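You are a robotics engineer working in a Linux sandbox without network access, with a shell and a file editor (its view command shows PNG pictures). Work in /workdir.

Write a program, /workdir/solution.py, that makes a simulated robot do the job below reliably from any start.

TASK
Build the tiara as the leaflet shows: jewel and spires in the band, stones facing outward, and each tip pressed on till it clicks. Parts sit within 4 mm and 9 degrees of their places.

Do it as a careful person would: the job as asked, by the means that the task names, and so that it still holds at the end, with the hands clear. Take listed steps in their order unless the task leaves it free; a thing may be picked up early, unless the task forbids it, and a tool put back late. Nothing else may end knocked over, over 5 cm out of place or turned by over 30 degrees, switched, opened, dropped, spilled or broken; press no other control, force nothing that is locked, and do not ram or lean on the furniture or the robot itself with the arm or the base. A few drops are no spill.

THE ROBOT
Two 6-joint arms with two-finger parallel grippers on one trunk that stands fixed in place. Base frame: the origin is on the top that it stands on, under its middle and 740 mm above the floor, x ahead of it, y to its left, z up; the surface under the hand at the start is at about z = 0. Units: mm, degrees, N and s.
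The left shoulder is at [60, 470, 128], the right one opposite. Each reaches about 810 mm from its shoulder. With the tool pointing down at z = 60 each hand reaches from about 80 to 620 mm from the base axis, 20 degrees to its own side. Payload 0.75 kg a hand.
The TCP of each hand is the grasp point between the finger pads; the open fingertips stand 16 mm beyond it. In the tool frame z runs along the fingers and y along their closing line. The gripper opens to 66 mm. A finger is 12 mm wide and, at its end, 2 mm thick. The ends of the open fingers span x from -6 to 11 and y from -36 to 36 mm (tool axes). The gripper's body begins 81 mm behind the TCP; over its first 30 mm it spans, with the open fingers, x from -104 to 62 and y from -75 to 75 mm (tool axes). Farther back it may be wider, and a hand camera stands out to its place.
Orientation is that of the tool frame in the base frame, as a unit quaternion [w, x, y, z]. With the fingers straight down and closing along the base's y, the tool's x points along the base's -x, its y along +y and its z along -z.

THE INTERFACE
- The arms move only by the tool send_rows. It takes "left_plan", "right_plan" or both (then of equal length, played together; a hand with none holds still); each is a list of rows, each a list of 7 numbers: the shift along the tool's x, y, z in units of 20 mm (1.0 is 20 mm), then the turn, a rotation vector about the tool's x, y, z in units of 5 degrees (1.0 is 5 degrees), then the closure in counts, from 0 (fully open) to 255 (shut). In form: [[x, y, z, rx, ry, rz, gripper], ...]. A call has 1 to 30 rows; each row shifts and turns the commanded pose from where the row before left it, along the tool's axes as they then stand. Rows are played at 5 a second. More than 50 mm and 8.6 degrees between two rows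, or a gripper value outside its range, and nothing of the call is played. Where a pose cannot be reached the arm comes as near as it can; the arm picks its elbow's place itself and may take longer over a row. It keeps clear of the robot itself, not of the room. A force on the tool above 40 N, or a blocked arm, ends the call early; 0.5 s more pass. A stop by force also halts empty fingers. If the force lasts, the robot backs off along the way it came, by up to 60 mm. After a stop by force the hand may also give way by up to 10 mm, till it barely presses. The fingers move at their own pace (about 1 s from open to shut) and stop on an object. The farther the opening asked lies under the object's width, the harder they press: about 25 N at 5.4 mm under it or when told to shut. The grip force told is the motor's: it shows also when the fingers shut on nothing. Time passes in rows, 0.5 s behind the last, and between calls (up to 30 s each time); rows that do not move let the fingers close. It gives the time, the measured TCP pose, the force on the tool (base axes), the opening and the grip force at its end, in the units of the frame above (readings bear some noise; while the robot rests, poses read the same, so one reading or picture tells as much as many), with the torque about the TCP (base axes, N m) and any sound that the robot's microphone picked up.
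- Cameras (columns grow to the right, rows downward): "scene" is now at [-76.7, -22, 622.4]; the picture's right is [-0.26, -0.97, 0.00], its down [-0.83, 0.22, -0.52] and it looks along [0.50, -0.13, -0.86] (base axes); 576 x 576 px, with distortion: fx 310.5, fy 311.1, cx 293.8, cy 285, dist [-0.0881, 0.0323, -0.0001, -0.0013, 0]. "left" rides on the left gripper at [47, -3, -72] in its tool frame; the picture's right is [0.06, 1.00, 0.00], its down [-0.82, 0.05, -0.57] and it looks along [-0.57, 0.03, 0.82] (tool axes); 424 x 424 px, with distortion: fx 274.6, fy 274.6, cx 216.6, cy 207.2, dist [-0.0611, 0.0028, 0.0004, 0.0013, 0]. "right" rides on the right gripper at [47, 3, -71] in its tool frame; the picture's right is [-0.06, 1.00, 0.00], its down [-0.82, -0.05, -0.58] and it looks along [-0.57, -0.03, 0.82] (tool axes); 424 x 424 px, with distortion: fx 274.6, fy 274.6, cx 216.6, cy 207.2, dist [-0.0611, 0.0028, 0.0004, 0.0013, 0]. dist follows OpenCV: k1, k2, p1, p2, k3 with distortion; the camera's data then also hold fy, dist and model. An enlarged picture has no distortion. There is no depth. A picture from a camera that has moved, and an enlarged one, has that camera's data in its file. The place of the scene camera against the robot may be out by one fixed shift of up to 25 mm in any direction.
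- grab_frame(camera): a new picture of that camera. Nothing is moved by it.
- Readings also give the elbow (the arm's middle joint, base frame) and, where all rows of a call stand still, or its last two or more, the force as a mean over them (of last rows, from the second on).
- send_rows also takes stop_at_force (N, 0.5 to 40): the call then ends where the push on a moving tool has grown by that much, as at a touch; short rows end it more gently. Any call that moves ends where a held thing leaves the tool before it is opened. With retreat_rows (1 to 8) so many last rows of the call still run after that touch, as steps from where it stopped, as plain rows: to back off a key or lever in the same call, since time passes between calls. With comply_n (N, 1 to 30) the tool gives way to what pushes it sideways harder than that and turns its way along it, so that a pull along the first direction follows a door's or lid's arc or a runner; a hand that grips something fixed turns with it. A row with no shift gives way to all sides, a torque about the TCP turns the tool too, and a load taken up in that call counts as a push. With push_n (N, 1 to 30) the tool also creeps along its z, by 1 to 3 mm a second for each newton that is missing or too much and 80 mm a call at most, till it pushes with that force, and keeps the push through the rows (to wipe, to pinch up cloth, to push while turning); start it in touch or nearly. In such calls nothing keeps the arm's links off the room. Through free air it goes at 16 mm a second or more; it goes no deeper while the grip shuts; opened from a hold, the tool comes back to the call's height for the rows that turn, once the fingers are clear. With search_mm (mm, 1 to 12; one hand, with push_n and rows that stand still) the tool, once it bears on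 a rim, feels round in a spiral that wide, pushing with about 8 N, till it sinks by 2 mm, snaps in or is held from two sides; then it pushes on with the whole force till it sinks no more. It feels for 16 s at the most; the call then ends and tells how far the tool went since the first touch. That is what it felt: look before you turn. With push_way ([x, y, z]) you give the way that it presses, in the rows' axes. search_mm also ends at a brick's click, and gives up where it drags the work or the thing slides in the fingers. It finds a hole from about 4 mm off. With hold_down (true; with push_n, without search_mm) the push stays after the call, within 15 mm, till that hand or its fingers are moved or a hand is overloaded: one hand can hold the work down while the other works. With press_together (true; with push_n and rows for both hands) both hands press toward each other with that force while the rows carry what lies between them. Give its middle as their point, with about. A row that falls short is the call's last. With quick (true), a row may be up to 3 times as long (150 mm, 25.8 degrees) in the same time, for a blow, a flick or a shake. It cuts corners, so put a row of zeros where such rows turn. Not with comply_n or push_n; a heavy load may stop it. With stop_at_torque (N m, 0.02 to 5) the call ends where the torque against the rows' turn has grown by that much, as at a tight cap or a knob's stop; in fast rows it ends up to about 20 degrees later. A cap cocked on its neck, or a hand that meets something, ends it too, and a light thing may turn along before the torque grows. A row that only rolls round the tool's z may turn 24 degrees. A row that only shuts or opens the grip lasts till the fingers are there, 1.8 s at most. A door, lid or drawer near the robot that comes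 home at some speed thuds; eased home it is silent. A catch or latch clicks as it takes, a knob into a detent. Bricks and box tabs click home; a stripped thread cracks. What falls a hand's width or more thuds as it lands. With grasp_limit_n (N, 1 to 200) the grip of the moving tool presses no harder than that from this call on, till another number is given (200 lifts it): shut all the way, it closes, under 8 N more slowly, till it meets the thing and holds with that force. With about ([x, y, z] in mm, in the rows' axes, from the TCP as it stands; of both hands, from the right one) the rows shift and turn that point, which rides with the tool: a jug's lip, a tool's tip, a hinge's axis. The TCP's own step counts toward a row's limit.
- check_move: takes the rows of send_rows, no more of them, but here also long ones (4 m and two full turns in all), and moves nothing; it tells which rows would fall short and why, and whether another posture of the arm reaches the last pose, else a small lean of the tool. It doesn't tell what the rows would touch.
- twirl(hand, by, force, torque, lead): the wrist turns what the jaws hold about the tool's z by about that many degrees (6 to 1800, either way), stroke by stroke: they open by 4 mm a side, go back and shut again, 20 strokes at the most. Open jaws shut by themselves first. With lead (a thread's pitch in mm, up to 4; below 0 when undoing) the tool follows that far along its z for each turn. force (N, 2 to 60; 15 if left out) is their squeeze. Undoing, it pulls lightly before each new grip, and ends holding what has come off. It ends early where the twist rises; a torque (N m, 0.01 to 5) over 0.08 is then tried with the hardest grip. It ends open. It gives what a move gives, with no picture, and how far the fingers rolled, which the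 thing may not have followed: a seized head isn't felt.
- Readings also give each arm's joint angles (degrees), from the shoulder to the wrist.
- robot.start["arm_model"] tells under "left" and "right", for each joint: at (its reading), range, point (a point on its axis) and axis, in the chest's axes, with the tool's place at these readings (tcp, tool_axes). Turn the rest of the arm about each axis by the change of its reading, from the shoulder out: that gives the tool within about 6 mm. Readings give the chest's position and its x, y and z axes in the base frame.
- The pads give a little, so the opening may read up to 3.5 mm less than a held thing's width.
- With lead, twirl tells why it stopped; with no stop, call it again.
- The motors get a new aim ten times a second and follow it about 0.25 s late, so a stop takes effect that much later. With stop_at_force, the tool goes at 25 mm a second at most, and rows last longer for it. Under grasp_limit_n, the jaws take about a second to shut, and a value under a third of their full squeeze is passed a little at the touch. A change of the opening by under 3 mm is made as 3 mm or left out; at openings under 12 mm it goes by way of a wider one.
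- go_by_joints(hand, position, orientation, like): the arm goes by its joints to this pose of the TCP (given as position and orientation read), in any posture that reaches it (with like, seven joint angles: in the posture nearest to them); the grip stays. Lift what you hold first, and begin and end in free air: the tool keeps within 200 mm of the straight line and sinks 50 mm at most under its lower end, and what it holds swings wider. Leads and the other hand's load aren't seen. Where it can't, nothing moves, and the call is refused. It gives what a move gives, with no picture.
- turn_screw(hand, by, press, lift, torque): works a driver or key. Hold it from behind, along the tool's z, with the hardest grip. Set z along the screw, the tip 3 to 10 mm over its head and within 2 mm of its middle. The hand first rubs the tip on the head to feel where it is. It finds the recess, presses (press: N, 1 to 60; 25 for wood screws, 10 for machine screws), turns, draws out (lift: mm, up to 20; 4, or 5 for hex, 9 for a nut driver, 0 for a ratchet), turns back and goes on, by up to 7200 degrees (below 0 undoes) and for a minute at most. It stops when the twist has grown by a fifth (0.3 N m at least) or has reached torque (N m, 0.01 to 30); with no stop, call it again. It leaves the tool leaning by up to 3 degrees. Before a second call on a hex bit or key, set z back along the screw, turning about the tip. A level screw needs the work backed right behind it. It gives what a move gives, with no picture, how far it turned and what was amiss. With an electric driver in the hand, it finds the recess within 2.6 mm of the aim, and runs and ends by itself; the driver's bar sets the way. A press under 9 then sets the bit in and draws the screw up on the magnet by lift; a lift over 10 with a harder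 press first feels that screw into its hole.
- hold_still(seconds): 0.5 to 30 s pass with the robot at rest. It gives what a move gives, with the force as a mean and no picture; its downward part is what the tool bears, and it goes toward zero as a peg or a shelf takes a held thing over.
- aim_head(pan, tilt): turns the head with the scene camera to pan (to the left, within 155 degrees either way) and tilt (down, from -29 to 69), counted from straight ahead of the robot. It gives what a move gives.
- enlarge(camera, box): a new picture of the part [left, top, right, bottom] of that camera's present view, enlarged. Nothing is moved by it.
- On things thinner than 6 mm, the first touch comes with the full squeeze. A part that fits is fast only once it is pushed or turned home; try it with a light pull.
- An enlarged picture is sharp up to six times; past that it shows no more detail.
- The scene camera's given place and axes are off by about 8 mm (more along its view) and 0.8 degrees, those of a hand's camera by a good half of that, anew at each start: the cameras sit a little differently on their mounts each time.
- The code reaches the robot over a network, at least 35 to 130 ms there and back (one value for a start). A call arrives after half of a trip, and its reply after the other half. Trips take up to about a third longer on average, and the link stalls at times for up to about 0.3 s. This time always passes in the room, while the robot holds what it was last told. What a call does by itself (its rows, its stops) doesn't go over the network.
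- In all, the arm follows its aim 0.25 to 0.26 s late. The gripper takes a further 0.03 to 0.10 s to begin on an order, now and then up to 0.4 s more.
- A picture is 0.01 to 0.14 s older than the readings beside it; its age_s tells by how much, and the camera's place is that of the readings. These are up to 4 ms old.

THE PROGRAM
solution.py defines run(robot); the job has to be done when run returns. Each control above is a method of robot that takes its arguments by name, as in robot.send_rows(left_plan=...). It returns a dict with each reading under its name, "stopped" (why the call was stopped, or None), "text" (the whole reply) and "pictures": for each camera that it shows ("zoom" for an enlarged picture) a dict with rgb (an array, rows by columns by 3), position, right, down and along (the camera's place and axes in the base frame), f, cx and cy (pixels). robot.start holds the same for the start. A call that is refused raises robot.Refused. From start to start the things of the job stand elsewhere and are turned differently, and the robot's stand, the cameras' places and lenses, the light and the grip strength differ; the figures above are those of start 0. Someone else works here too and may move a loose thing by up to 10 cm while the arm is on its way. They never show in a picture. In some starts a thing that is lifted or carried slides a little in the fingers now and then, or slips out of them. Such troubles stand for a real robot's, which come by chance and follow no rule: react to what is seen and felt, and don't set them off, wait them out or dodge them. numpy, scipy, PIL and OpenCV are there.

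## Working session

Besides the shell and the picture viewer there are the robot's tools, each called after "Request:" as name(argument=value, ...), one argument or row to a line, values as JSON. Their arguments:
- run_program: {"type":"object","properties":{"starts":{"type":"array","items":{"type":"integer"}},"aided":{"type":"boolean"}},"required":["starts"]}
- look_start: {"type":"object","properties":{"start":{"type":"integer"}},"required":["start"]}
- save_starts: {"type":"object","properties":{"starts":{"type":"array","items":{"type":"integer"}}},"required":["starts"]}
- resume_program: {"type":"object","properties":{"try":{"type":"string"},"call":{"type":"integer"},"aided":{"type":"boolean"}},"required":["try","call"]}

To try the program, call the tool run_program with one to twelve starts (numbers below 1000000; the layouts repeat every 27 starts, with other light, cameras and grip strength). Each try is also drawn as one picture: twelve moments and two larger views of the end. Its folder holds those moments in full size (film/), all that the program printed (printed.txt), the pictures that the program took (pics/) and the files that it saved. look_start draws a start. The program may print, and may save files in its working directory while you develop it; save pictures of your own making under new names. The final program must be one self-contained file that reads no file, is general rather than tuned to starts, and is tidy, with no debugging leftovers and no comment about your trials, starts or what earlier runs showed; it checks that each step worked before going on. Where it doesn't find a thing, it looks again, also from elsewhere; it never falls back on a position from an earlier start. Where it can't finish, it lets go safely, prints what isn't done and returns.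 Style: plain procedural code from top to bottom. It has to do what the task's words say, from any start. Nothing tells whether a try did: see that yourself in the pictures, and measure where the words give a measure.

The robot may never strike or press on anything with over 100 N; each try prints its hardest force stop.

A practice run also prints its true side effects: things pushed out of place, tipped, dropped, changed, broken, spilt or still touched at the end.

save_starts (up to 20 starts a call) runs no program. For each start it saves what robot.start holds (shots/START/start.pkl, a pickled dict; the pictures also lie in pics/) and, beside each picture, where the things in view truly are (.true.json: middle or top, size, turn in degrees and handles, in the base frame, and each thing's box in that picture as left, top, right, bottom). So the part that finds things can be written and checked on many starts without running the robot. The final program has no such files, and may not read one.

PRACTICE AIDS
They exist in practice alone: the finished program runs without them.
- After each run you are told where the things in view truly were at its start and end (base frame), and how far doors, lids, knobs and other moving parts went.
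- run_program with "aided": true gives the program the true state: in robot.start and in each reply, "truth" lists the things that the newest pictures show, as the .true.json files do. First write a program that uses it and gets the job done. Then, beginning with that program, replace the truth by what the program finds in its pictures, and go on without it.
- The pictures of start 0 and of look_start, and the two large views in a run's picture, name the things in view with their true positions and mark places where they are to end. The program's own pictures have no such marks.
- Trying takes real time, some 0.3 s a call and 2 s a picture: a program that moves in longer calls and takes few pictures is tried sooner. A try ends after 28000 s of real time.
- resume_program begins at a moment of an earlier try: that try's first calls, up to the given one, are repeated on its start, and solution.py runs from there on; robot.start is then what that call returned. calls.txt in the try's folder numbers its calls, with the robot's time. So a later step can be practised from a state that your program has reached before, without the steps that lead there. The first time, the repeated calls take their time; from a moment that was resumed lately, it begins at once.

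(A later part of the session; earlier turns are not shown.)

View /workdir/v/s.png

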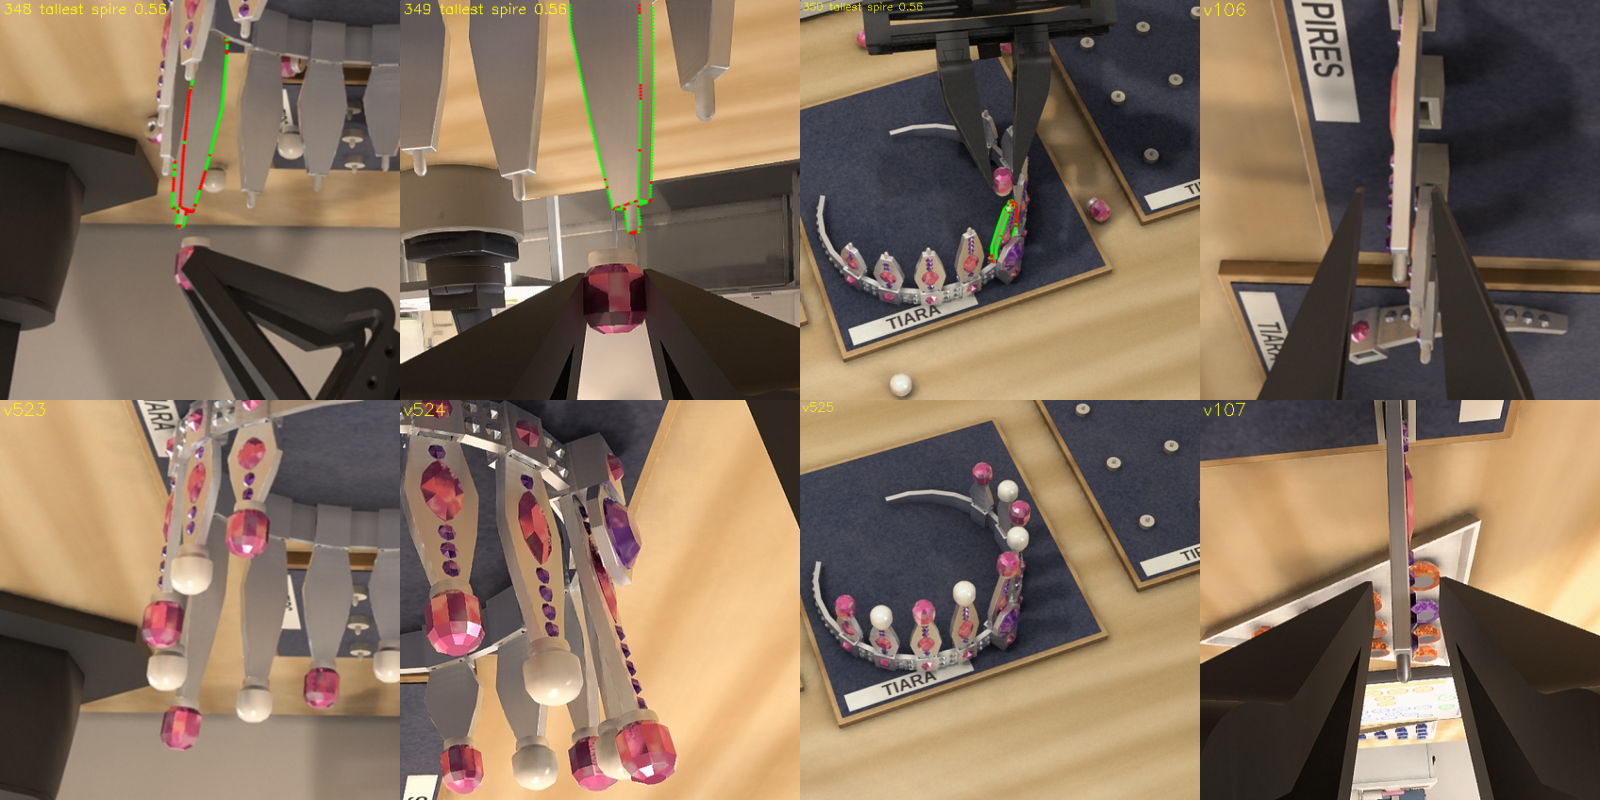

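```bash
cd /workdir; wc -l src/*.py; cat src/00_head.py src/05_shapes.py src/06_parts.py
```

```text
   102 src/00_head.py
    60 src/05_shapes.py
    71 src/06_parts.py
   193 src/10_arm.py
    86 src/20_cam.py
   162 src/30_cal.py
   128 src/40_fit.py
   134 src/50_room.py
   374 src/55_find.py
   147 src/60_move.py
   231 src/65_plan.py
    81 src/70_setup.py
   290 src/80_work.py
   188 src/90_main.py
    78 src/dbg.py
  2325 total
"""Builds the tiara: jewel and spires go into the band, then the tips are pressed on.

Poses are 4x4 matrices in the base frame; lengths are in mm and angles in degrees.
"""
from types import SimpleNamespace as Record

import cv2
import numpy as np
from scipy.ndimage import gaussian_filter1d
from scipy.optimize import linear_sum_assignment
from scipy.sparse.csgraph import dijkstra
from scipy.spatial import ConvexHull, cKDTree
from scipy.spatial.transform import Rotation

X, Y, Z = np.eye(3)
RAD = np.pi / 180


class Trouble(Exception):
    """A step that can't be completed."""


class OutOfReach(Trouble):
    """A step that can't be begun as things lie."""


# ---------------------------------------------------------------- geometry

def unit(v):
    v = np.asarray(v, float)
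    return v / np.maximum(np.linalg.norm(v, axis=-1, keepdims=True), 1e-12)


def heading(azimuth):
    return np.array([np.cos(azimuth * RAD), np.sin(azimuth * RAD), 0.0])


def azimuth_of(v):
    return np.arctan2(v[1], v[0]) / RAD


def wrap(angle):
    return (angle + 180) % 360 - 180


def pose(position=(0, 0, 0), turn=(0, 0, 0)):
    """The pose with this position and this rotation vector."""
    t = np.eye(4)
    t[:3, :3] = cv2.Rodrigues(np.asarray(turn, float) * RAD)[0]
    t[:3, 3] = position
    return t


def frame(position, x, z):
    """The pose with its z axis along z and its x axis as near to x as may be."""
    z = unit(z)
    y = unit(np.cross(z, x))
    t = np.eye(4)
    t[:3] = np.column_stack([np.cross(y, z), y, z, position])
    return t


def inverse(t):
    return np.linalg.inv(t)


def carry(t, points):
    return np.asarray(points, float) @ t[:3, :3].T + t[:3, 3]


def turn_of(t):
    return Rotation.from_matrix(t[:3, :3]).as_rotvec() / RAD


def shifted(t, shift):
    return pose(shift) @ t


def raised(t, height):
    return shifted(t, Z * height)


def gap_between(a, b):
    """Shift and turn, in base axes, that take pose a to pose b."""
    return np.r_[b[:3, 3] - a[:3, 3], turn_of(b @ inverse(a))]


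def is_near(a, b, shift, turn):
    """Whether two poses differ by less than this shift and this turn."""
    return (np.linalg.norm(gap_between(a, b).reshape(2, 3), axis=1) < (shift, turn)).all()


def nudged(t, step):
    """Pose t after a shift and a turn about its own origin, both in base axes."""
    return pose(t[:3, 3] + step[:3], step[3:]) @ shifted(t, -t[:3, 3])


def tool_pose(position, azimuth, lean=0.0):
    """The tool pointing down, its camera toward azimuth and its body leaning to that side."""
    return pose(position, Z * azimuth) @ pose(turn=Y * lean) @ pose(turn=X * 180)


# ---------------------------------------------------------------- shapes
# A shape is a set of convex solids. It keeps their planes, points along their edges (to find it in
# pictures), each with the two faces that meet there, and points all over it (to keep clear of it).

def convex(corners):
    hull = ConvexHull(corners)
    planes = hull.equations[np.unique(hull.equations.round(4) + 0.0, axis=0, return_index=True)[1]]
    edges = [(*hull.points[np.delete(hull.simplices[i], k)], hull.equations[i, :3], hull.equations[j, :3])
             for i, others in enumerate(hull.neighbors) for k, j in enumerate(others)
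             if i < j and hull.equations[i, :3] @ hull.equations[j, :3] < 0.9999]
    middle = (hull.min_bound + hull.max_bound) / 2
    return Record(planes=planes, edges=edges, middle=middle, radius=np.linalg.norm(hull.points - middle, axis=1).max())


def distance_to(solid, points):
    """A lower bound of the distance; below zero inside the solid."""
    return (points @ solid.planes[:, :3].T + solid.planes[:, 3]).max(-1)


def shape(corner_sets, outlines=(), spacing=0.6):
    """The union of these solids, with outlines (corners, normal) drawn on its faces."""
    solids = [convex(corners) for corners in corner_sets]
    edges = [edge for solid in solids for edge in solid.edges]
    edges += [(a, b, normal, normal) for corners, normal in outlines for a, b in zip(corners, np.roll(corners, 1, 0))]
    starts, ends, first, second = np.array(edges).transpose(1, 0, 2)
    lengths = np.linalg.norm(ends - starts, axis=1)
    counts = np.maximum(np.round(lengths / spacing), 1).astype(int)
    edge = np.repeat(np.arange(len(edges)), counts)
    share = np.concatenate([(np.arange(count) + 0.5) / count for count in counts])
    points = starts[edge] + share[:, None] * (ends - starts)[edge]
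    faces = np.stack([first, second], 1)[edge]
    bend = (first * second).sum(1)[edge]
    keep = np.ones(len(points), bool)
    for solid in solids:
        for side in (0, 1):
            beyond = points + 0.1 * faces[:, side] - 0.06 * unit(faces[:, 1 - side] - bend[:, None] * faces[:, side])
            keep &= distance_to(solid, beyond) > 0
    low, high = points.min(0), points.max(0)
    cloud = points[np.unique(np.round(points / (4 * spacing)), axis=0, return_index=True)[1]]
    return Record(solids=solids, points=points[keep], tangents=unit(ends - starts)[edge][keep], faces=faces[keep],
                  crease=((bend < 0.6) | (bend > 0.9999))[keep], cloud=cloud, middle=(low + high) / 2,
                  half=(high - low) / 2)


def box(x, y, z):
    return np.array([(a, b, c) for a in x for b in y for c in z], float)


def rectangle(half_x, half_y, z):
    return np.array([(half_x, half_y, z), (-half_x, half_y, z), (-half_x, -half_y, z), (half_x, -half_y, z)], float)


def lathed(profile, facets=20):
    return np.array([radius * heading(360 * k / facets) + z * Z for radius, z in profile for k in range(facets)])


def plate(profile, half_thickness):
    return np.vstack([rectangle(half_thickness, half_width, z) for half_width, z in profile])


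# ---------------------------------------------------------------- the kit and the hand
# The jewel and the spires have their origin under the tab and their stones toward x. A tip has its
# origin under the collar. The band has its origin under the ring's centre and its front toward x.

SOCKET_TOP, SEAT, HOLDER_TOP, HOLDER_SEAT, PIN = 17.1, 4.0, 14.1, 2.2, 6.0
SOCKETS = {k: pose(turn=Z * 22 * k) @ pose((72, 0, 0)) for k in range(-4, 5)} | {'front': pose((81.25, 0, 0))}
HEIGHTS = {'front jewel': 38.4, 'tallest spire': 87.2, 'tall spire': 74.7, 'medium spire': 64.5,
           'short spire': 55.6, 'shortest spire': 46.6, 'crystal tip': 17.0, 'pearl tip': 15.3}
SPIRES = ('tallest spire', 'tall spire', 'medium spire', 'short spire', 'shortest spire')
FLATS = ('front jewel', *SPIRES)
TIPS = ('crystal tip', 'pearl tip')
INSERTIONS = [('front jewel', 'front')] + [(SPIRES[abs(k)], k) for k in (0, 1, -1, 2, -2, 3, -3, 4, -4)]
PRESSINGS = [('crystal tip', k) for k in (0, 2, -2, 4, -4)] + [('pearl tip', k) for k in (1, -1, 3, -3)]
NOWHERE = pose(-500 * Z)
HOLDERS = [pose((-69.8 + 68 * row, 70 - 47 * column, 0), Z * 180)
           for row, columns in enumerate((4, 4, 2)) for column in range(columns)]
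PEGS = [pose((x, y, 0)) for x in (-60, 0, 60) for y in (-50, 0, 50)]


def band_shape():
    def wall(angles, radius, height):
        return [[heading(angle) * r + Z * z for angle in pair for r in (radius - 1.85, radius + 1.85)
                 for z in (0, height)] for pair in zip(angles, angles[1:])]
    solids = [carry(socket, box((-4.65, 4.65), (-7.15, 7.15), (0, SOCKET_TOP))) for socket in SOCKETS.values()]
    solids += wall(np.arange(-88, 89, 22), 74.3, 15)
    solids += wall(np.linspace(90, 146, 5), 73.8, 9) + wall(np.linspace(-90, -146, 5), 73.8, 9)
    return shape(solids, [(carry(socket, rectangle(3.37, 5.85, SOCKET_TOP)), Z) for socket in SOCKETS.values()])


def spire_shape(height):
    top = height - PIN
    outline = zip((6.85, 10.5, 7.6, 4.0), 13.8 + (top - 13.8) * np.array([0, 0.39, 0.72, 1]))
    return shape([plate(outline, 1.95), plate([(4.6, 0), (4.6, 14)], 1.95),
                  lathed([(1.55, top - 1), (1.55, height - 1), (0.95, height)], 12)])


def jewel_shape():
    stone = carry(pose((0, 0, 26), Y * 90), lathed([(9.9, 1.9), (5.5, 7)], 12))
    return shape([plate([(5.1, 13.6), (12.4, 20.9), (12.4, 31.1), (5.1, 38.4)], 2), stone,
                  plate([(4.6, 0), (4.6, 14)], 1.95)])


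def tip_shape(profile):
    return shape([lathed([(5, 0), (5, 3)]), lathed(profile)], [(lathed([(2.8, 0)]), -Z)])


SHAPES = {name: spire_shape(HEIGHTS[name]) for name in SPIRES} | {
    'front jewel': jewel_shape(), 'band': band_shape(),
    'crystal tip': tip_shape([(4.6, 2.8), (6.92, 5.25), (6.92, 12.8), (5, 15.8), (0.2, 17.1)]),
    'pearl tip': tip_shape([(4.6, 2.8), (7, 5), (7, 11), (5.4, 14), (2.2, 15.3)]),
    'holder': shape([box((-5.5, 5.5), (-8.1, 8.1), (0, HOLDER_TOP))], [(rectangle(2.4, 5.2, HOLDER_TOP), Z)]),
    'peg': shape([lathed([(5.5, 0), (5.5, 4)]), lathed([(1.4, 3), (1.4, 9)], 8)])}

FINGER_END = np.array([3.55, 0, 15.5])
FINGER_SECTIONS = [[(-1.5, 0, 15.5), (8.6, 0, 15.5), (-1.5, 1.65, 15.5), (8.6, 1.65, 15.5)],
                   [(-15.3, 4.1, -22), (15.8, 4.1, -22), (-18, 15.8, -22), (17, 15.8, -22)],
                   box((-28, 26), (6.5, 29), [-45]), box((-30, 32), (6.5, 31), [-78])]
FINGER_TIP = shape([np.vstack(FINGER_SECTIONS[:2])])
FINGER_ROOT = shape([np.vstack(FINGER_SECTIONS[1:])], spacing=2)
SIDE_CAMERA = [(x, y, z) for x, z in ((-100, -92), (-114, -118), (-55, -148), (-44, -118)) for y in (-27, 27)]
HAND = shape([box((-33, 29), (-81, 81), (-105, -74)), box((25, 67), (-16, 16), (-102, -69)), SIDE_CAMERA,
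              box((-44, 44), (-44, 44), (-225, -100))], spacing=4)
FOREARM = shape([box((-33, 33), (-45, 45), (-33, 290))], spacing=6)
UPPER_ARM = shape([carry(pose(turn=Y * 11.2), lathed([(45, 150), (62, 290), (62, 320), (30, 360)], 12))], spacing=6)


def thing(name, at, form=None):
    return Record(name=name, pose=at, shape=form or SHAPES[name], host=None, socket=None,
                  missing=False, laid_out=False, close_ups=[])
```

```bash
cd /workdir; cat src/50_room.py src/55_find.py
```

```text
# ---------------------------------------------------------------- the room, and keeping clear of it

LEAFLET_SLOPE = 0.5


def straight_edge(along, across):
    """The line across = a + b * along that most of the samples lie on, and those samples."""
    pairs = np.random.default_rng(0).integers(len(along), size=(200, 2)).T
    slopes = (across[pairs[0]] - across[pairs[1]]) / (along[pairs[0]] - along[pairs[1]] + 0.01)
    on_line = np.abs(across[pairs[0], None] + slopes[:, None] * (along - along[pairs[0], None]) - across) < 3
    on_line = on_line[np.argmax(on_line.sum(1) * (np.abs(slopes) < 0.25))]
    return np.polyfit(along[on_line], across[on_line], 1)[::-1], along[on_line]


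def find_room(cell):
    """Finds the fixed things: the robot's feet, the leaflet behind and the wall on the right."""
    view = look(cell, None)
    blue = hue_maps(view)[0]
    far = cell.mats[BAND_MAT][0, 3] + 125
    paper, points = top_view(view, blue, 0, (far, far + 260), (-480, 200), 2)
    paper = paper > 0.22
    ahead = np.cumsum(paper, 0)
    foot = paper[:-20] & (ahead[20:] - ahead[:-20] > 16)
    columns = foot.any(0)
    if columns.sum() < 80:
        return False
    (x, slope), ys = straight_edge(points[0, columns, 1], points[foot.argmax(0)[columns], 0, 0])
    leaflet = [(x + slope * y + back, y, z) for y in (ys.min() - 12, 900)
               for back, z in ((-4, 0), (LEAFLET_SLOPE * 300 - 4, 300), (500, 300), (500, 0))]
    plaster, points = top_view(view, blue, 0, (220, 520), (-760, -540), 2)
    plaster, points = plaster[:, ::-1] > 0.17, points[:, ::-1]
    beside = np.cumsum(plaster, 1)
    foot = plaster[:, :-12] & (beside[:, 12:] - beside[:, :-12] > 10)
    rows = foot.any(1)
    (y, slant), _ = straight_edge(points[rows, 0, 0], points[0, foot.argmax(1)[rows], 1]) if rows.sum() > 50 \
        else ((-760, 0), None)
    wall = [(x, y + slant * x + back, z) for x in (-400, 900) for back in (4, -300) for z in (0, 900)]
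    note('room', 'leaflet x %.0f slope %.2f y %.0f..%.0f' % (x, slope, ys.min(), ys.max()), 'wall %.0f %.2f' % (y, slant))  #DBG
    feet = [carry(pose(arm.links[0][:3, 3] * [1, 1, 0]), lathed([(radius, 0), (radius, height)], 24))
            for arm in cell.arms for radius, height in ((119, 70), (60, 160))]
    pole = [lathed([(62, 0), (62, 30), (40, 60)], 8), lathed([(40, 0), (40, 700)], 8)]
    other_kit = carry(cell.mats[SPIRE_MAT], box((-130, 330), (112, 500), (-8, 20)))
    cell.walls = [convex(corners) for corners in [leaflet, wall, other_kit, *feet, *pole]]
    return True


def lay_out_mats(cell):
    """Puts the mats, with their holders and pegs and what stands in them, where the filter has them."""
    mats = [carry(mat, box((-x - 5, x + 5), (-y - 5, y + 5), (-30, 0)))
            for mat, (x, y) in zip(cell.mats, MAT_HALF_SIZES)]
    cell.floors = [convex(corners) for corners in [box((-900, 900), (-900, 900), (-300, 0)), *mats]]
    places = [cell.mats[SPIRE_MAT] @ holder for holder in HOLDERS] + [cell.mats[TIP_MAT] @ peg for peg in PEGS]
    for fixture, place in zip(cell.fixtures, places):
        put(cell, fixture, place)


def put(cell, part, at):
    """Notes the part's new pose, and with it the poses of all that sits on the part."""
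    for guest in cell.parts:
        if guest.host is part:
            put(cell, guest, at @ inverse(part.pose) @ guest.pose)
    part.pose = at


def ground(cell, points):
    """The height of the mat or the table under the points."""
    below = np.asarray(points) * [1, 1, 0] - 10 * Z
    return MAT_TOP * np.any([distance_to(mat, below) < 0 for mat in cell.floors[1:]], axis=0)


def limbs(arm, q=None, opening=None):
    """The arm's moving parts, as things."""
    frames = chain(arm.bent_links, arm.q if q is None else q)
    q = arm.q if q is None else q
    jaws = [frames[-1] @ np.diag([1, side, 1, 1]) @ pose(Y * (arm.opening if opening is None else opening) / 2)
            for side in (1, -1)]
    return [thing('finger', jaw, form) for form in (FINGER_TIP, FINGER_ROOT) for jaw in jaws] + [
        thing('hand', frames[-1], HAND), thing('forearm', frames[2] @ pose(turn=Y * q[2]), FOREARM),
        thing('upper arm', frames[1] @ pose(turn=Y * q[1]), UPPER_ARM)]


def cloud_of(things):
    return np.vstack([np.zeros((0, 3))] + [carry(each.pose, each.shape.cloud) for each in things])


def with_guests(cell, part):
    return [part] + [each for guest in cell.parts if guest.host is part for each in with_guests(cell, guest)]


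def others_than(cell, *parts):
    """All that stands about, but for these parts and what sits on them."""
    but = [id(each) for part in parts if part for each in with_guests(cell, part)]
    return [each for each in cell.fixtures + cell.parts if id(each) not in but]


def other_arm(cell, arm):
    return cell.left if arm is cell.right else cell.right


def obstacles(cell, arm):
    """Points on all that stands about, and on the other arm."""
    return cloud_of(others_than(cell, arm.load) + limbs(other_arm(cell, arm)))


def distance_from(things, cloud, limit=25.0):
    """How near the points come to the things, up to the limit."""
    for each in things:
        local = carry(inverse(each.pose), cloud)
        local = local[(np.abs(local - each.shape.middle) < each.shape.half + max(limit, 0)).all(1)]
        if len(local):
            limit = min(limit, *(distance_to(solid, local).min() for solid in each.shape.solids))
    return limit


def clearance(cell, moving, cloud, limit=25.0):
    """How near the moving things come to the points or to the room, up to the limit."""
    points = cloud_of(moving)
    for solid in cell.floors + cell.walls:
        limit = min(limit, distance_to(solid, points).min())
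    return distance_from(moving, cloud, limit) if limit > 0 else limit


def wall_room(cell, arm, q):
    """How near the hand and the arm's links come to the fixed things."""
    points = cloud_of(limbs(arm, q)[4:])
    return min([distance_to(wall, points).min() for wall in cell.walls], default=np.inf)


def joint_room(q):
    """How many degrees the joints are from their limits, from a stretched elbow and from a straight wrist."""
    return min(q[1] + 95, 68 - q[1], (q[2] - 24) * 1.5, 168 - q[2], 170 - abs(q[3]), q[4] - 16, 122 - q[4],
               171 - abs(q[5]))


# ---------------------------------------------------------------- finding the loose parts

HEAD = 9.0
FAINT_LIKENESS = 0.3
CLEAR_LIKENESS = {'crystal tip': 0.56, 'pearl tip': 0.35}
RING = np.array([heading(azimuth)[:2] for azimuth in range(0, 360, 20)])
RESTS = [(tilt, azimuth) for tilt, step in ((0, 360), (180, 360), (90, 30), (149, 60))
         for azimuth in range(0, 360, step)]


def scenery(cell):
    return cell.parts + cell.fixtures


def lowest(part, at=None):
    return carry(part.pose if at is None else at, part.shape.points)[:, 2].min()


def at_rest(cell, name, spot, tilt, azimuth):
    """A tip that rests with its head over the spot, tilted toward the azimuth."""
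    tip = thing(name, pose(spot, Z * azimuth) @ pose(turn=Y * tilt) @ pose(-Z * HEAD))
    tip.pose = raised(tip.pose, ground(cell, spot) - lowest(tip))
    return tip


def table_spots(cell, middle, span, grain):
    """A grid of places round the middle at which the head of a loose tip could be."""
    steps, rows = np.arange(-span / 2, span / 2, grain), []
    for step in steps:
        row = middle + step * X + steps[:, None] * Y
        row[:, 2] = ground(cell, row) + 8
        rows.append(row[np.all([distance_to(wall, row) > -4 for wall in cell.walls], axis=0)])
    return np.vstack(rows)


def on_label(cell, points):
    """Whether the points are seen against the white label of a mat."""
    labels = [mat @ pose((-96.5, half[1] - 51.5, 0)) for mat, half in zip(cell.mats, MAT_HALF_SIZES)]
    x, y, z = np.moveaxis(np.abs([carry(inverse(label), points) for label in labels]), -1, 0)
    return ((x < 10 + z / 2) & (y < 50)).any(0)


def tip_likeness(view, spots, known):
    """For each spot: how much this view shows a crystal there, and a pearl. Not a number where it can't tell."""
    likeness = np.full((len(spots), 2), np.nan, np.float32)
    pixels = project(view, spots)
    radii = 7.3 * view.f / np.linalg.norm(spots - view.pose[:3, 3], axis=1)[:, None]
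    seen = np.flatnonzero(in_picture(view, pixels, radii * 1.2))
    seen = seen[~hidden(spots[seen] + 7 * rays(view, pixels[seen]), view.pose[:3, 3], view.limbs + known, 1.0)]
    likeness[seen] = 0
    if len(seen):
        radius = np.median(radii[seen])
        shades = colours(view)
        inside = sample(cv2.GaussianBlur(shades, (0, 0), radius / 2.6), pixels[seen])
        likely, inside = seen[inside.sum(1) > 0.5], inside[inside.sum(1) > 0.5]
        middles, spokes = pixels[likely, None], radii[likely, None] * RING
        rim, outside = (sample(shades, middles + share * spokes).mean(1) for share in (0.8, 1.5))
        edges = edge_peaks(view, (middles + spokes).reshape(-1, 2), np.tile(RING, (len(likely), 1)),
                           int(radius * 0.16) + 1)[0]
        roundness = edges.max(1).reshape(-1, len(RING)).mean(1)
        pink = np.maximum(inside[:, 0], rim[:, 0] * (rim[:, 0] > 0.3) * inside.sum(1))
        light = sample(view.rgb[..., 1], middles + np.hstack([0.3 * spokes, 0.62 * spokes]))
        smoothness = (light > 0.62 * np.sort(light)[:, -10, None]).mean(1)
        likeness[likely, 0] = pink - outside[:, 0]
        likeness[likely, 1] = (inside[:, 1] - 2 * pink) * roundness * smoothness * (1 - 0.3 * outside[:, 1])
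    return likeness


def spot_tips(views, spots, known):
    """The tips that these views show beside the known things, the clearest first, as (likeness, name, spot)."""
    by_view, found = np.array([tip_likeness(view, spots, known) for view in views]), []
    likely = (by_view >= FAINT_LIKENESS).any((0, 2))
    by_view, spots = by_view[:, likely], spots[likely]
    while True:
        likeness = np.nansum(by_view, 0) / np.maximum(np.isfinite(by_view).sum(0), 1)
        if likeness.max(initial=0) < FAINT_LIKENESS:
            return found
        best, kind = np.unravel_index(likeness.argmax(), likeness.shape)
        found.append((likeness.max(), TIPS[kind], spots[best]))
        by_view[:, np.linalg.norm(spots[:, :2] - spots[best, :2], axis=1) < 12.5] = 0
        for view, shown in zip(views, by_view):
            sight = unit(spots[best] - view.pose[:3, 3])
            shown[np.linalg.norm(np.cross(spots - spots[best], sight), axis=1) < 9] *= 0


def fit_resting_tip(cell, views, name, spot, known):
    """Tries the ways in which a tip can rest at the spot, and leans the best ones further. Gives the very best."""
    trials = []
    for tilt, azimuth in RESTS:
        tip = at_rest(cell, name, spot, tilt, azimuth)
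        spread = freedom(np.eye(4), (1.3, 1.3, 0.5), (1, 1, 14 * (0 < tilt < 180)), tip.pose[:3, 2] * HEAD)
        tip.score = fit(views, tip, known, spread, 0.25)
        trials.append(tip)
    for level in sorted(trials, key=lambda tip: -tip.support)[:3]:
        tip = thing(name, level.pose)
        tip.score = fit(views, tip, known, freedom(tip.pose, (1, 1, 1), (12, 12, 0), tip.pose[:3, 2] * HEAD), 0.25)
        tip.support = min(tip.support * 0.8, tip.support - 15)
        trials.append(tip)
    trials.sort(key=lambda tip: -tip.support)  #DBG
    if hasattr(trials[0], 'last_fit'): DBG.fits.append(trials[0].last_fit)  #DBG
    note('rests', len(DBG.fits) - 1, name, [(int(np.arccos(np.clip(t.pose[2, 2], -1, 1)) / RAD), int(azimuth_of(t.pose[:3, 2])), int(t.support), round(float(t.score), 2)) for t in trials[:5]])  #DBG
    return max(trials, key=lambda tip: tip.support)


def refit(cell, views, part, spread, slack, least):
    """Fits the part anew, and with it all that sits on it, unless the fit is poorer than least. Tells which."""
    trial = thing(part.name, part.pose)
    part.score = fit(views, trial, [each for each in scenery(cell) if each is not part], spread, slack)
    if part.score >= least:
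        put(cell, part, trial.pose)
    return part.score >= least


def likely_places(cell, views, known, height, grain, kernels, count):
    """The spots and azimuths at which the table, seen from above, looks most like a piece of jewellery.

    There is a kernel for each of some even azimuths: the cells that the piece covers, and cells beside it.
    """
    shade, seen = 0, 0
    for view in views:
        colour, points = top_view(view, colours(view).sum(2), height, (0, 600), (-640, 280), grain)
        inside = in_picture(view, project(view, points), 1)
        inside[inside] = ~hidden(points[inside], view.pose[:3, 3], known + view.limbs, 1.5)
        shade, seen = shade + colour * inside, seen + inside
    for wall in cell.walls:
        seen[distance_to(wall, points) < 10] = 0
    seen[on_label(cell, points)] = 0
    shade = np.where(seen > 0, shade / np.maximum(seen, 1), 0.15).astype(np.float32)
    scores = np.array([cv2.filter2D(shade, -1, covered / covered.sum() - beside / beside.sum())
                       for covered, beside in kernels])
    places = []
    for _ in range(count):
        turn, *where = np.unravel_index(scores.argmax(), scores.shape)
        spot = points[tuple(where)]
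        places.append((spot * [1, 1, 0], 360 * turn / len(kernels)))
        note('likely %.2f' % scores.max(), *places[-1])  #DBG
        scores[:, np.linalg.norm(points - spot, axis=2) < 16] = -1
    return places


def find_band(cell, views):
    """Looks for the band where it was, else all over the table by its pale ring. Tells whether it was found."""
    band, best = cell.band, (0.28, None)
    if not band.missing:
        spread = freedom(band.pose, (2, 2, 0.3), (0.2, 0.2, 2))
        if refit(cell, look_from_all(cell, band.pose[:3, 3] + 15 * Z, 230), band, spread, 0.3, 0.27):
            best = (band.score + 0.02, band.pose)
    if best[0] < 0.36:
        x, y = np.mgrid[-33:34, -33:34] * 3.0
        off_ring, kernels = np.abs(np.hypot(x, y) - 73.5), []
        for azimuth in range(0, 360, 10):
            angle = np.abs(wrap(np.arctan2(y, x) / RAD - azimuth))
            kernels.append(((off_ring < np.where(angle < 93, 5, 3)) & (angle < 146),
                            (off_ring > 11) & (off_ring < 18) | (off_ring < 5) & (angle > 152)))
        (middle, turn), before = likely_places(cell, views, [], 18, 3, kernels, 1)[0], band.pose
        views = look_from_all(cell, middle + 15 * Z, 230)
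        for azimuth in turn + np.array([0, -11, 11, -22, 22]):
            feet = ground(cell, carry(pose(middle, Z * azimuth), band.shape.cloud))
            put(cell, band, pose(middle + Z * feet.max() * (1 if feet.mean() > 6 else 0.8), Z * azimuth))
            tilt = 0.3 if np.ptp(feet) == 0 else 3
            for share in (1, 0.3):
                refit(cell, views, band, freedom(band.pose, (3, 3, tilt / 2), (tilt, tilt, 4)) * share, 0.3, 0)
            best = max(best, (band.score, band.pose), key=lambda trial: trial[0])
        put(cell, band, before if best[1] is None else best[1])
    band.missing = best[1] is None
    return not band.missing


def flat_parts(cell):
    return [part for part in cell.parts if part.name in FLATS]


def free_holders(cell):
    return [each for each in cell.fixtures if each.name == 'holder'
            and not any(part.host is each and not part.missing for part in cell.parts)]


def look_at_part(cell, part):
    return look_from_all(cell, carry(part.pose, part.shape.middle), max(HEIGHTS[part.name] + 20, 64))


def leeway(part, shift, rise=0.2):
    """The ways in which a part that stands in a slot or on a pin may be off."""
    return freedom(part.pose, (shift, shift, rise), (1.5, 1.5, 1.5), part.pose[:3, 2] * 7)


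def turn_to_stones(cell, views, part):
    """Turns the noted pose of a spire round if the pictures show its stones on the other face."""
    vote = 0
    for view in views:
        eye = view.pose[:3, 3]
        squareness = unit(eye - carry(part.pose, part.shape.middle)) @ part.pose[:3, 0]
        heights = np.linspace(18, HEIGHTS[part.name] - 10, 16)[:, None]
        points = carry(part.pose, heights * Z + 3 * np.sign(squareness) * X)
        pixels = project(view, points)
        seen = in_picture(view, pixels) & ~hidden(points, eye, others_than(cell, part) + view.limbs, 1)
        if abs(squareness) > 0.3:
            vote += squareness * (sample(colours(view)[..., 0], pixels) - 0.22) @ seen
    note('stones %.1f' % vote)  #DBG
    if vote < 0:
        part.pose = part.pose @ pose(turn=Z * 180)


def find_standing(cell, parts, seats):
    """Looks for these flat parts at these seats, each given as (host, pose), and notes those that it finds."""
    scores, trials = np.zeros((len(parts), len(seats))), {}
    known = others_than(cell, *parts)
    for k, (_, at) in enumerate(seats):
        views = look_from_all(cell, carry(at, Z * 42), 115)
        for name in {part.name for part in parts}:
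            trial = trials[name, k] = thing(name, at)
            trial.views = views
            scores[[part.name == name for part in parts], k] = fit(views, trial, known, leeway(trial, 1.3), 0.25)
    for index, k in zip(*linear_sum_assignment(-scores)):
        note('STANDING', parts[index].name, k, '%.2f' % scores[index, k], np.sort(scores[:, k])[-4:])  #DBG
        if scores[index, k] > 0.33:
            part, trial = parts[index], trials[parts[index].name, k]
            put(cell, part, trial.pose)
            part.host, part.socket, part.missing = seats[k][0], None, False
            turn_to_stones(cell, trial.views, part)


def lying(cell, name, spot, azimuth, stones_up):
    """A flat part that lies with its middle over the spot and its top toward the azimuth."""
    part = thing(name, pose(spot, Z * azimuth) @ pose(turn=Y * 90) @ pose(-Z * HEIGHTS[name] / 2, Z * 180 * stones_up))
    support = min(2.5 * ground(cell, cloud_of([part])).mean(), MAT_TOP)
    part.pose = raised(part.pose, support - lowest(part))
    return part


def lying_leeway(part, shift):
    return freedom(part.pose, (shift * 0.7, shift, shift), np.array([1.5, 2.5, 4]) * shift,
                   part.pose[:3, 2] * HEIGHTS[part.name] / 2)


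def find_lying(cell, views, part):
    """Looks all over the table for a flat part that has fallen, and notes where it lies."""
    x, y = np.mgrid[-28:29, -28:29] * 2.0
    known, kernels, best = others_than(cell, part), [], None
    for azimuth in range(0, 360, 8):
        cells = carry(pose(Z * HEIGHTS[part.name] / 2, X * azimuth), np.dstack([0 * x, y, x]))
        distance = np.min([distance_to(solid, cells) for solid in part.shape.solids], axis=0)
        kernels.append((distance < 0, (distance > 3) & (distance < 8)))
    for spot, azimuth in likely_places(cell, views, known, 7, 2, kernels, 4):
        close = look_from_all(cell, spot + 7 * Z, HEIGHTS[part.name] + 45)
        close += [view for view in views if view.arm and in_picture(view, project(view, spot), 60)][-2:]
        for turn, stones_up in ((0, False), (180, False), (0, True), (180, True)):
            trial = lying(cell, part.name, spot, azimuth + turn, stones_up)
            for shift in (3, 1):
                trial.score = fit(close, trial, known, lying_leeway(trial, shift), 0.3)
            if trial.score > (best.score if best else 0.38):
                best, best.views = trial, close
    if best:
        put(cell, part, best.pose)
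        part.host, part.socket, part.missing = None, None, False
        turn_to_stones(cell, best.views, part)
        note('LYING', part.name, '%.2f' % best.score, carry(part.pose, part.shape.middle), part.pose[:3, 2], part.pose[2, 0])  #DBG


def find_flat_parts(cell, views):
    """Checks that the jewel and the spires stand where they were noted, and looks for those that don't."""
    for part in flat_parts(cell):
        part.missing = part.host is None or \
            not refit(cell, look_at_part(cell, part), part, leeway(part, 1.3, 0.6), 0.3, 0.27)
    missing = [part for part in flat_parts(cell) if part.missing]
    if missing:
        find_standing(cell, missing, [(each, each.pose @ pose(Z * HOLDER_SEAT)) for each in free_holders(cell)])
    for name, socket in INSERTIONS:
        parts = [part for part in missing if part.missing and part.name == name and part.socket in (None, socket)]
        if parts and not built_in(cell, name, socket):
            find_standing(cell, parts[:1], [(cell.band, seat_in(cell, socket))])
    for part in missing:
        if part.missing:
            find_lying(cell, views, part)
    for part in flat_parts(cell):
        if part.host is cell.band and not part.missing:
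            part.socket = next((socket for name, socket in INSERTIONS
                                if name == part.name and is_near(part.pose, seat_in(cell, socket), 3.5, 8)), None)


def head_of(tip):
    return carry(tip.pose, Z * HEAD)


def loose_tips(cell):
    return [part for part in cell.parts if part.name in TIPS and part.host is None]


def lack_of(cell, name):
    """How many tips of this kind have not been found."""
    return sum(wanted == name for wanted, _ in PRESSINGS) - sum(part.name == name for part in cell.parts)


def find_perched_tip(cell, name, spire):
    """Looks whether a tip of this kind sits on the spire's pin, though it is not known to be home."""
    tip = thing(name, raised(seat_on(spire), 3))
    views = look_at_part(cell, tip)
    seen = spot_tips(views, head_of(tip) + np.arange(-3, 4)[:, None] * Z, others_than(cell, spire))
    if seen and seen[0][1] == name and fit(views, tip, scenery(cell), leeway(tip, 1.2, 2), 0.3) > 0.33:
        tip.host = spire
        cell.parts.append(tip)
        note('PERCHED', name, tip.pose[:3, 3] - seat_on(spire)[:3, 3])  #DBG


def find_tips(cell, views):
    """Looks all over the table for as many tips of each kind as are still to go on."""
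    cell.parts = [part for part in cell.parts if part.name not in TIPS or part.socket is not None]
    for name, socket in steps_left(cell)[:1]:
        if name in TIPS:
            find_perched_tip(cell, name, built_in(cell, SPIRES[abs(socket)], socket))
    known, spots, found = scenery(cell), table_spots(cell, np.array([290, -190, 0]), 900, 1.5), []
    for group in [[view for view in views if not view.arm]] + [[view] for view in views if view.arm]:
        for likeness, name, spot in spot_tips(group, spots, known):
            if lack_of(cell, name):
                near = [view for view in views if in_picture(view, project(view, spot), 20)]
                near.sort(key=lambda view: np.linalg.norm(view.pose[:3, 3] - spot))
                tip = fit_resting_tip(cell, near[:2] + near[2:][-1:], name, spot, known)
                merit = likeness * (0.6 + tip.score) * (0.8 if on_label(cell, spot) else 1)
                note('tip %.2f %.2f' % (likeness, merit), name, spot)  #DBG
                if merit > CLEAR_LIKENESS[name] - 0.02 * cell.setbacks:
                    found.append((merit * 0.75 ** sum(np.linalg.norm(spot - dud) < 9 for dud in cell.duds), tip))
    for _, tip in sorted(found, key=lambda each: -each[0]):
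        apart = all(np.linalg.norm(head_of(tip) - head_of(each)) > 11 for each in loose_tips(cell))
        if apart and lack_of(cell, tip.name):
            cell.parts.append(tip)


def find_tip_again(cell, tip):
    """Takes a close look at a tip and at its neighbours. Tells whether it is still about where it was.

    Earlier close looks count too, since one alone may not tell which way the tip points.
    """
    views = look_from_all(cell, head_of(tip), 80)
    close_up = min(views, key=lambda view: np.linalg.norm(view.pose[:3, 3] - head_of(tip)))
    views, tip.close_ups = views + tip.close_ups, tip.close_ups + [close_up]
    tips = loose_tips(cell)
    known, spots, here = others_than(cell, *tips), table_spots(cell, head_of(tip), 56, 1.0), False
    spots = spots[tip_likeness(close_up, spots, known).max(1) > 0.2]
    for _, name, spot in spot_tips(views, spots, known):
        same = min(tips, key=lambda each: np.linalg.norm(head_of(each) - spot) + 99 * (each.name != name), default=None)
        note('again %.2f' % _, name, spot, same and head_of(same))  #DBG
        if same and same.name == name and np.linalg.norm(head_of(same) - spot) < 24:
            seen = fit_resting_tip(cell, views, name, spot, others_than(cell, same))
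            if seen.score > 0.25:
                same.pose, here = seen.pose, here or same is tip
                tips = [each for each in tips if each is not same]
    if not here:
        cell.duds.append(head_of(tip))
    return here


def find_again(cell, part, point):
    """Takes a close look at a part, round this point. Tells whether it is still about where it was."""
    if part is cell.band:
        spread = freedom(part.pose, (1, 1, 0.4), (0.4, 0.4, 0.8))
        return refit(cell, look_from_all(cell, point, 110), part, spread, 0.3, 0.3)
    if part.name in TIPS and part.host is None:
        return find_tip_again(cell, part)
    views = look_at_part(cell, part)
    if part.host is None:
        here = all(refit(cell, views, part, lying_leeway(part, shift), 0.25, 0.33) for shift in (1.8, 0.7))
        turn_to_stones(cell, views, part)
        return here
    if not any(refit(cell, views, part, leeway(part, shift), 0.25, least) for shift, least in ((2, 0.42), (4.5, 0.33))):
        return False
    if part.host.name == 'holder':
        seen = part.pose
        cell.state[3 * SPIRE_MAT:][:2] += 0.7 * (carry(seen, Z * 7) - part.host.pose[:3, 3])[:2]
        use_state(cell, cell.state)
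        lay_out_mats(cell)
        part.pose = seen
    return True
```

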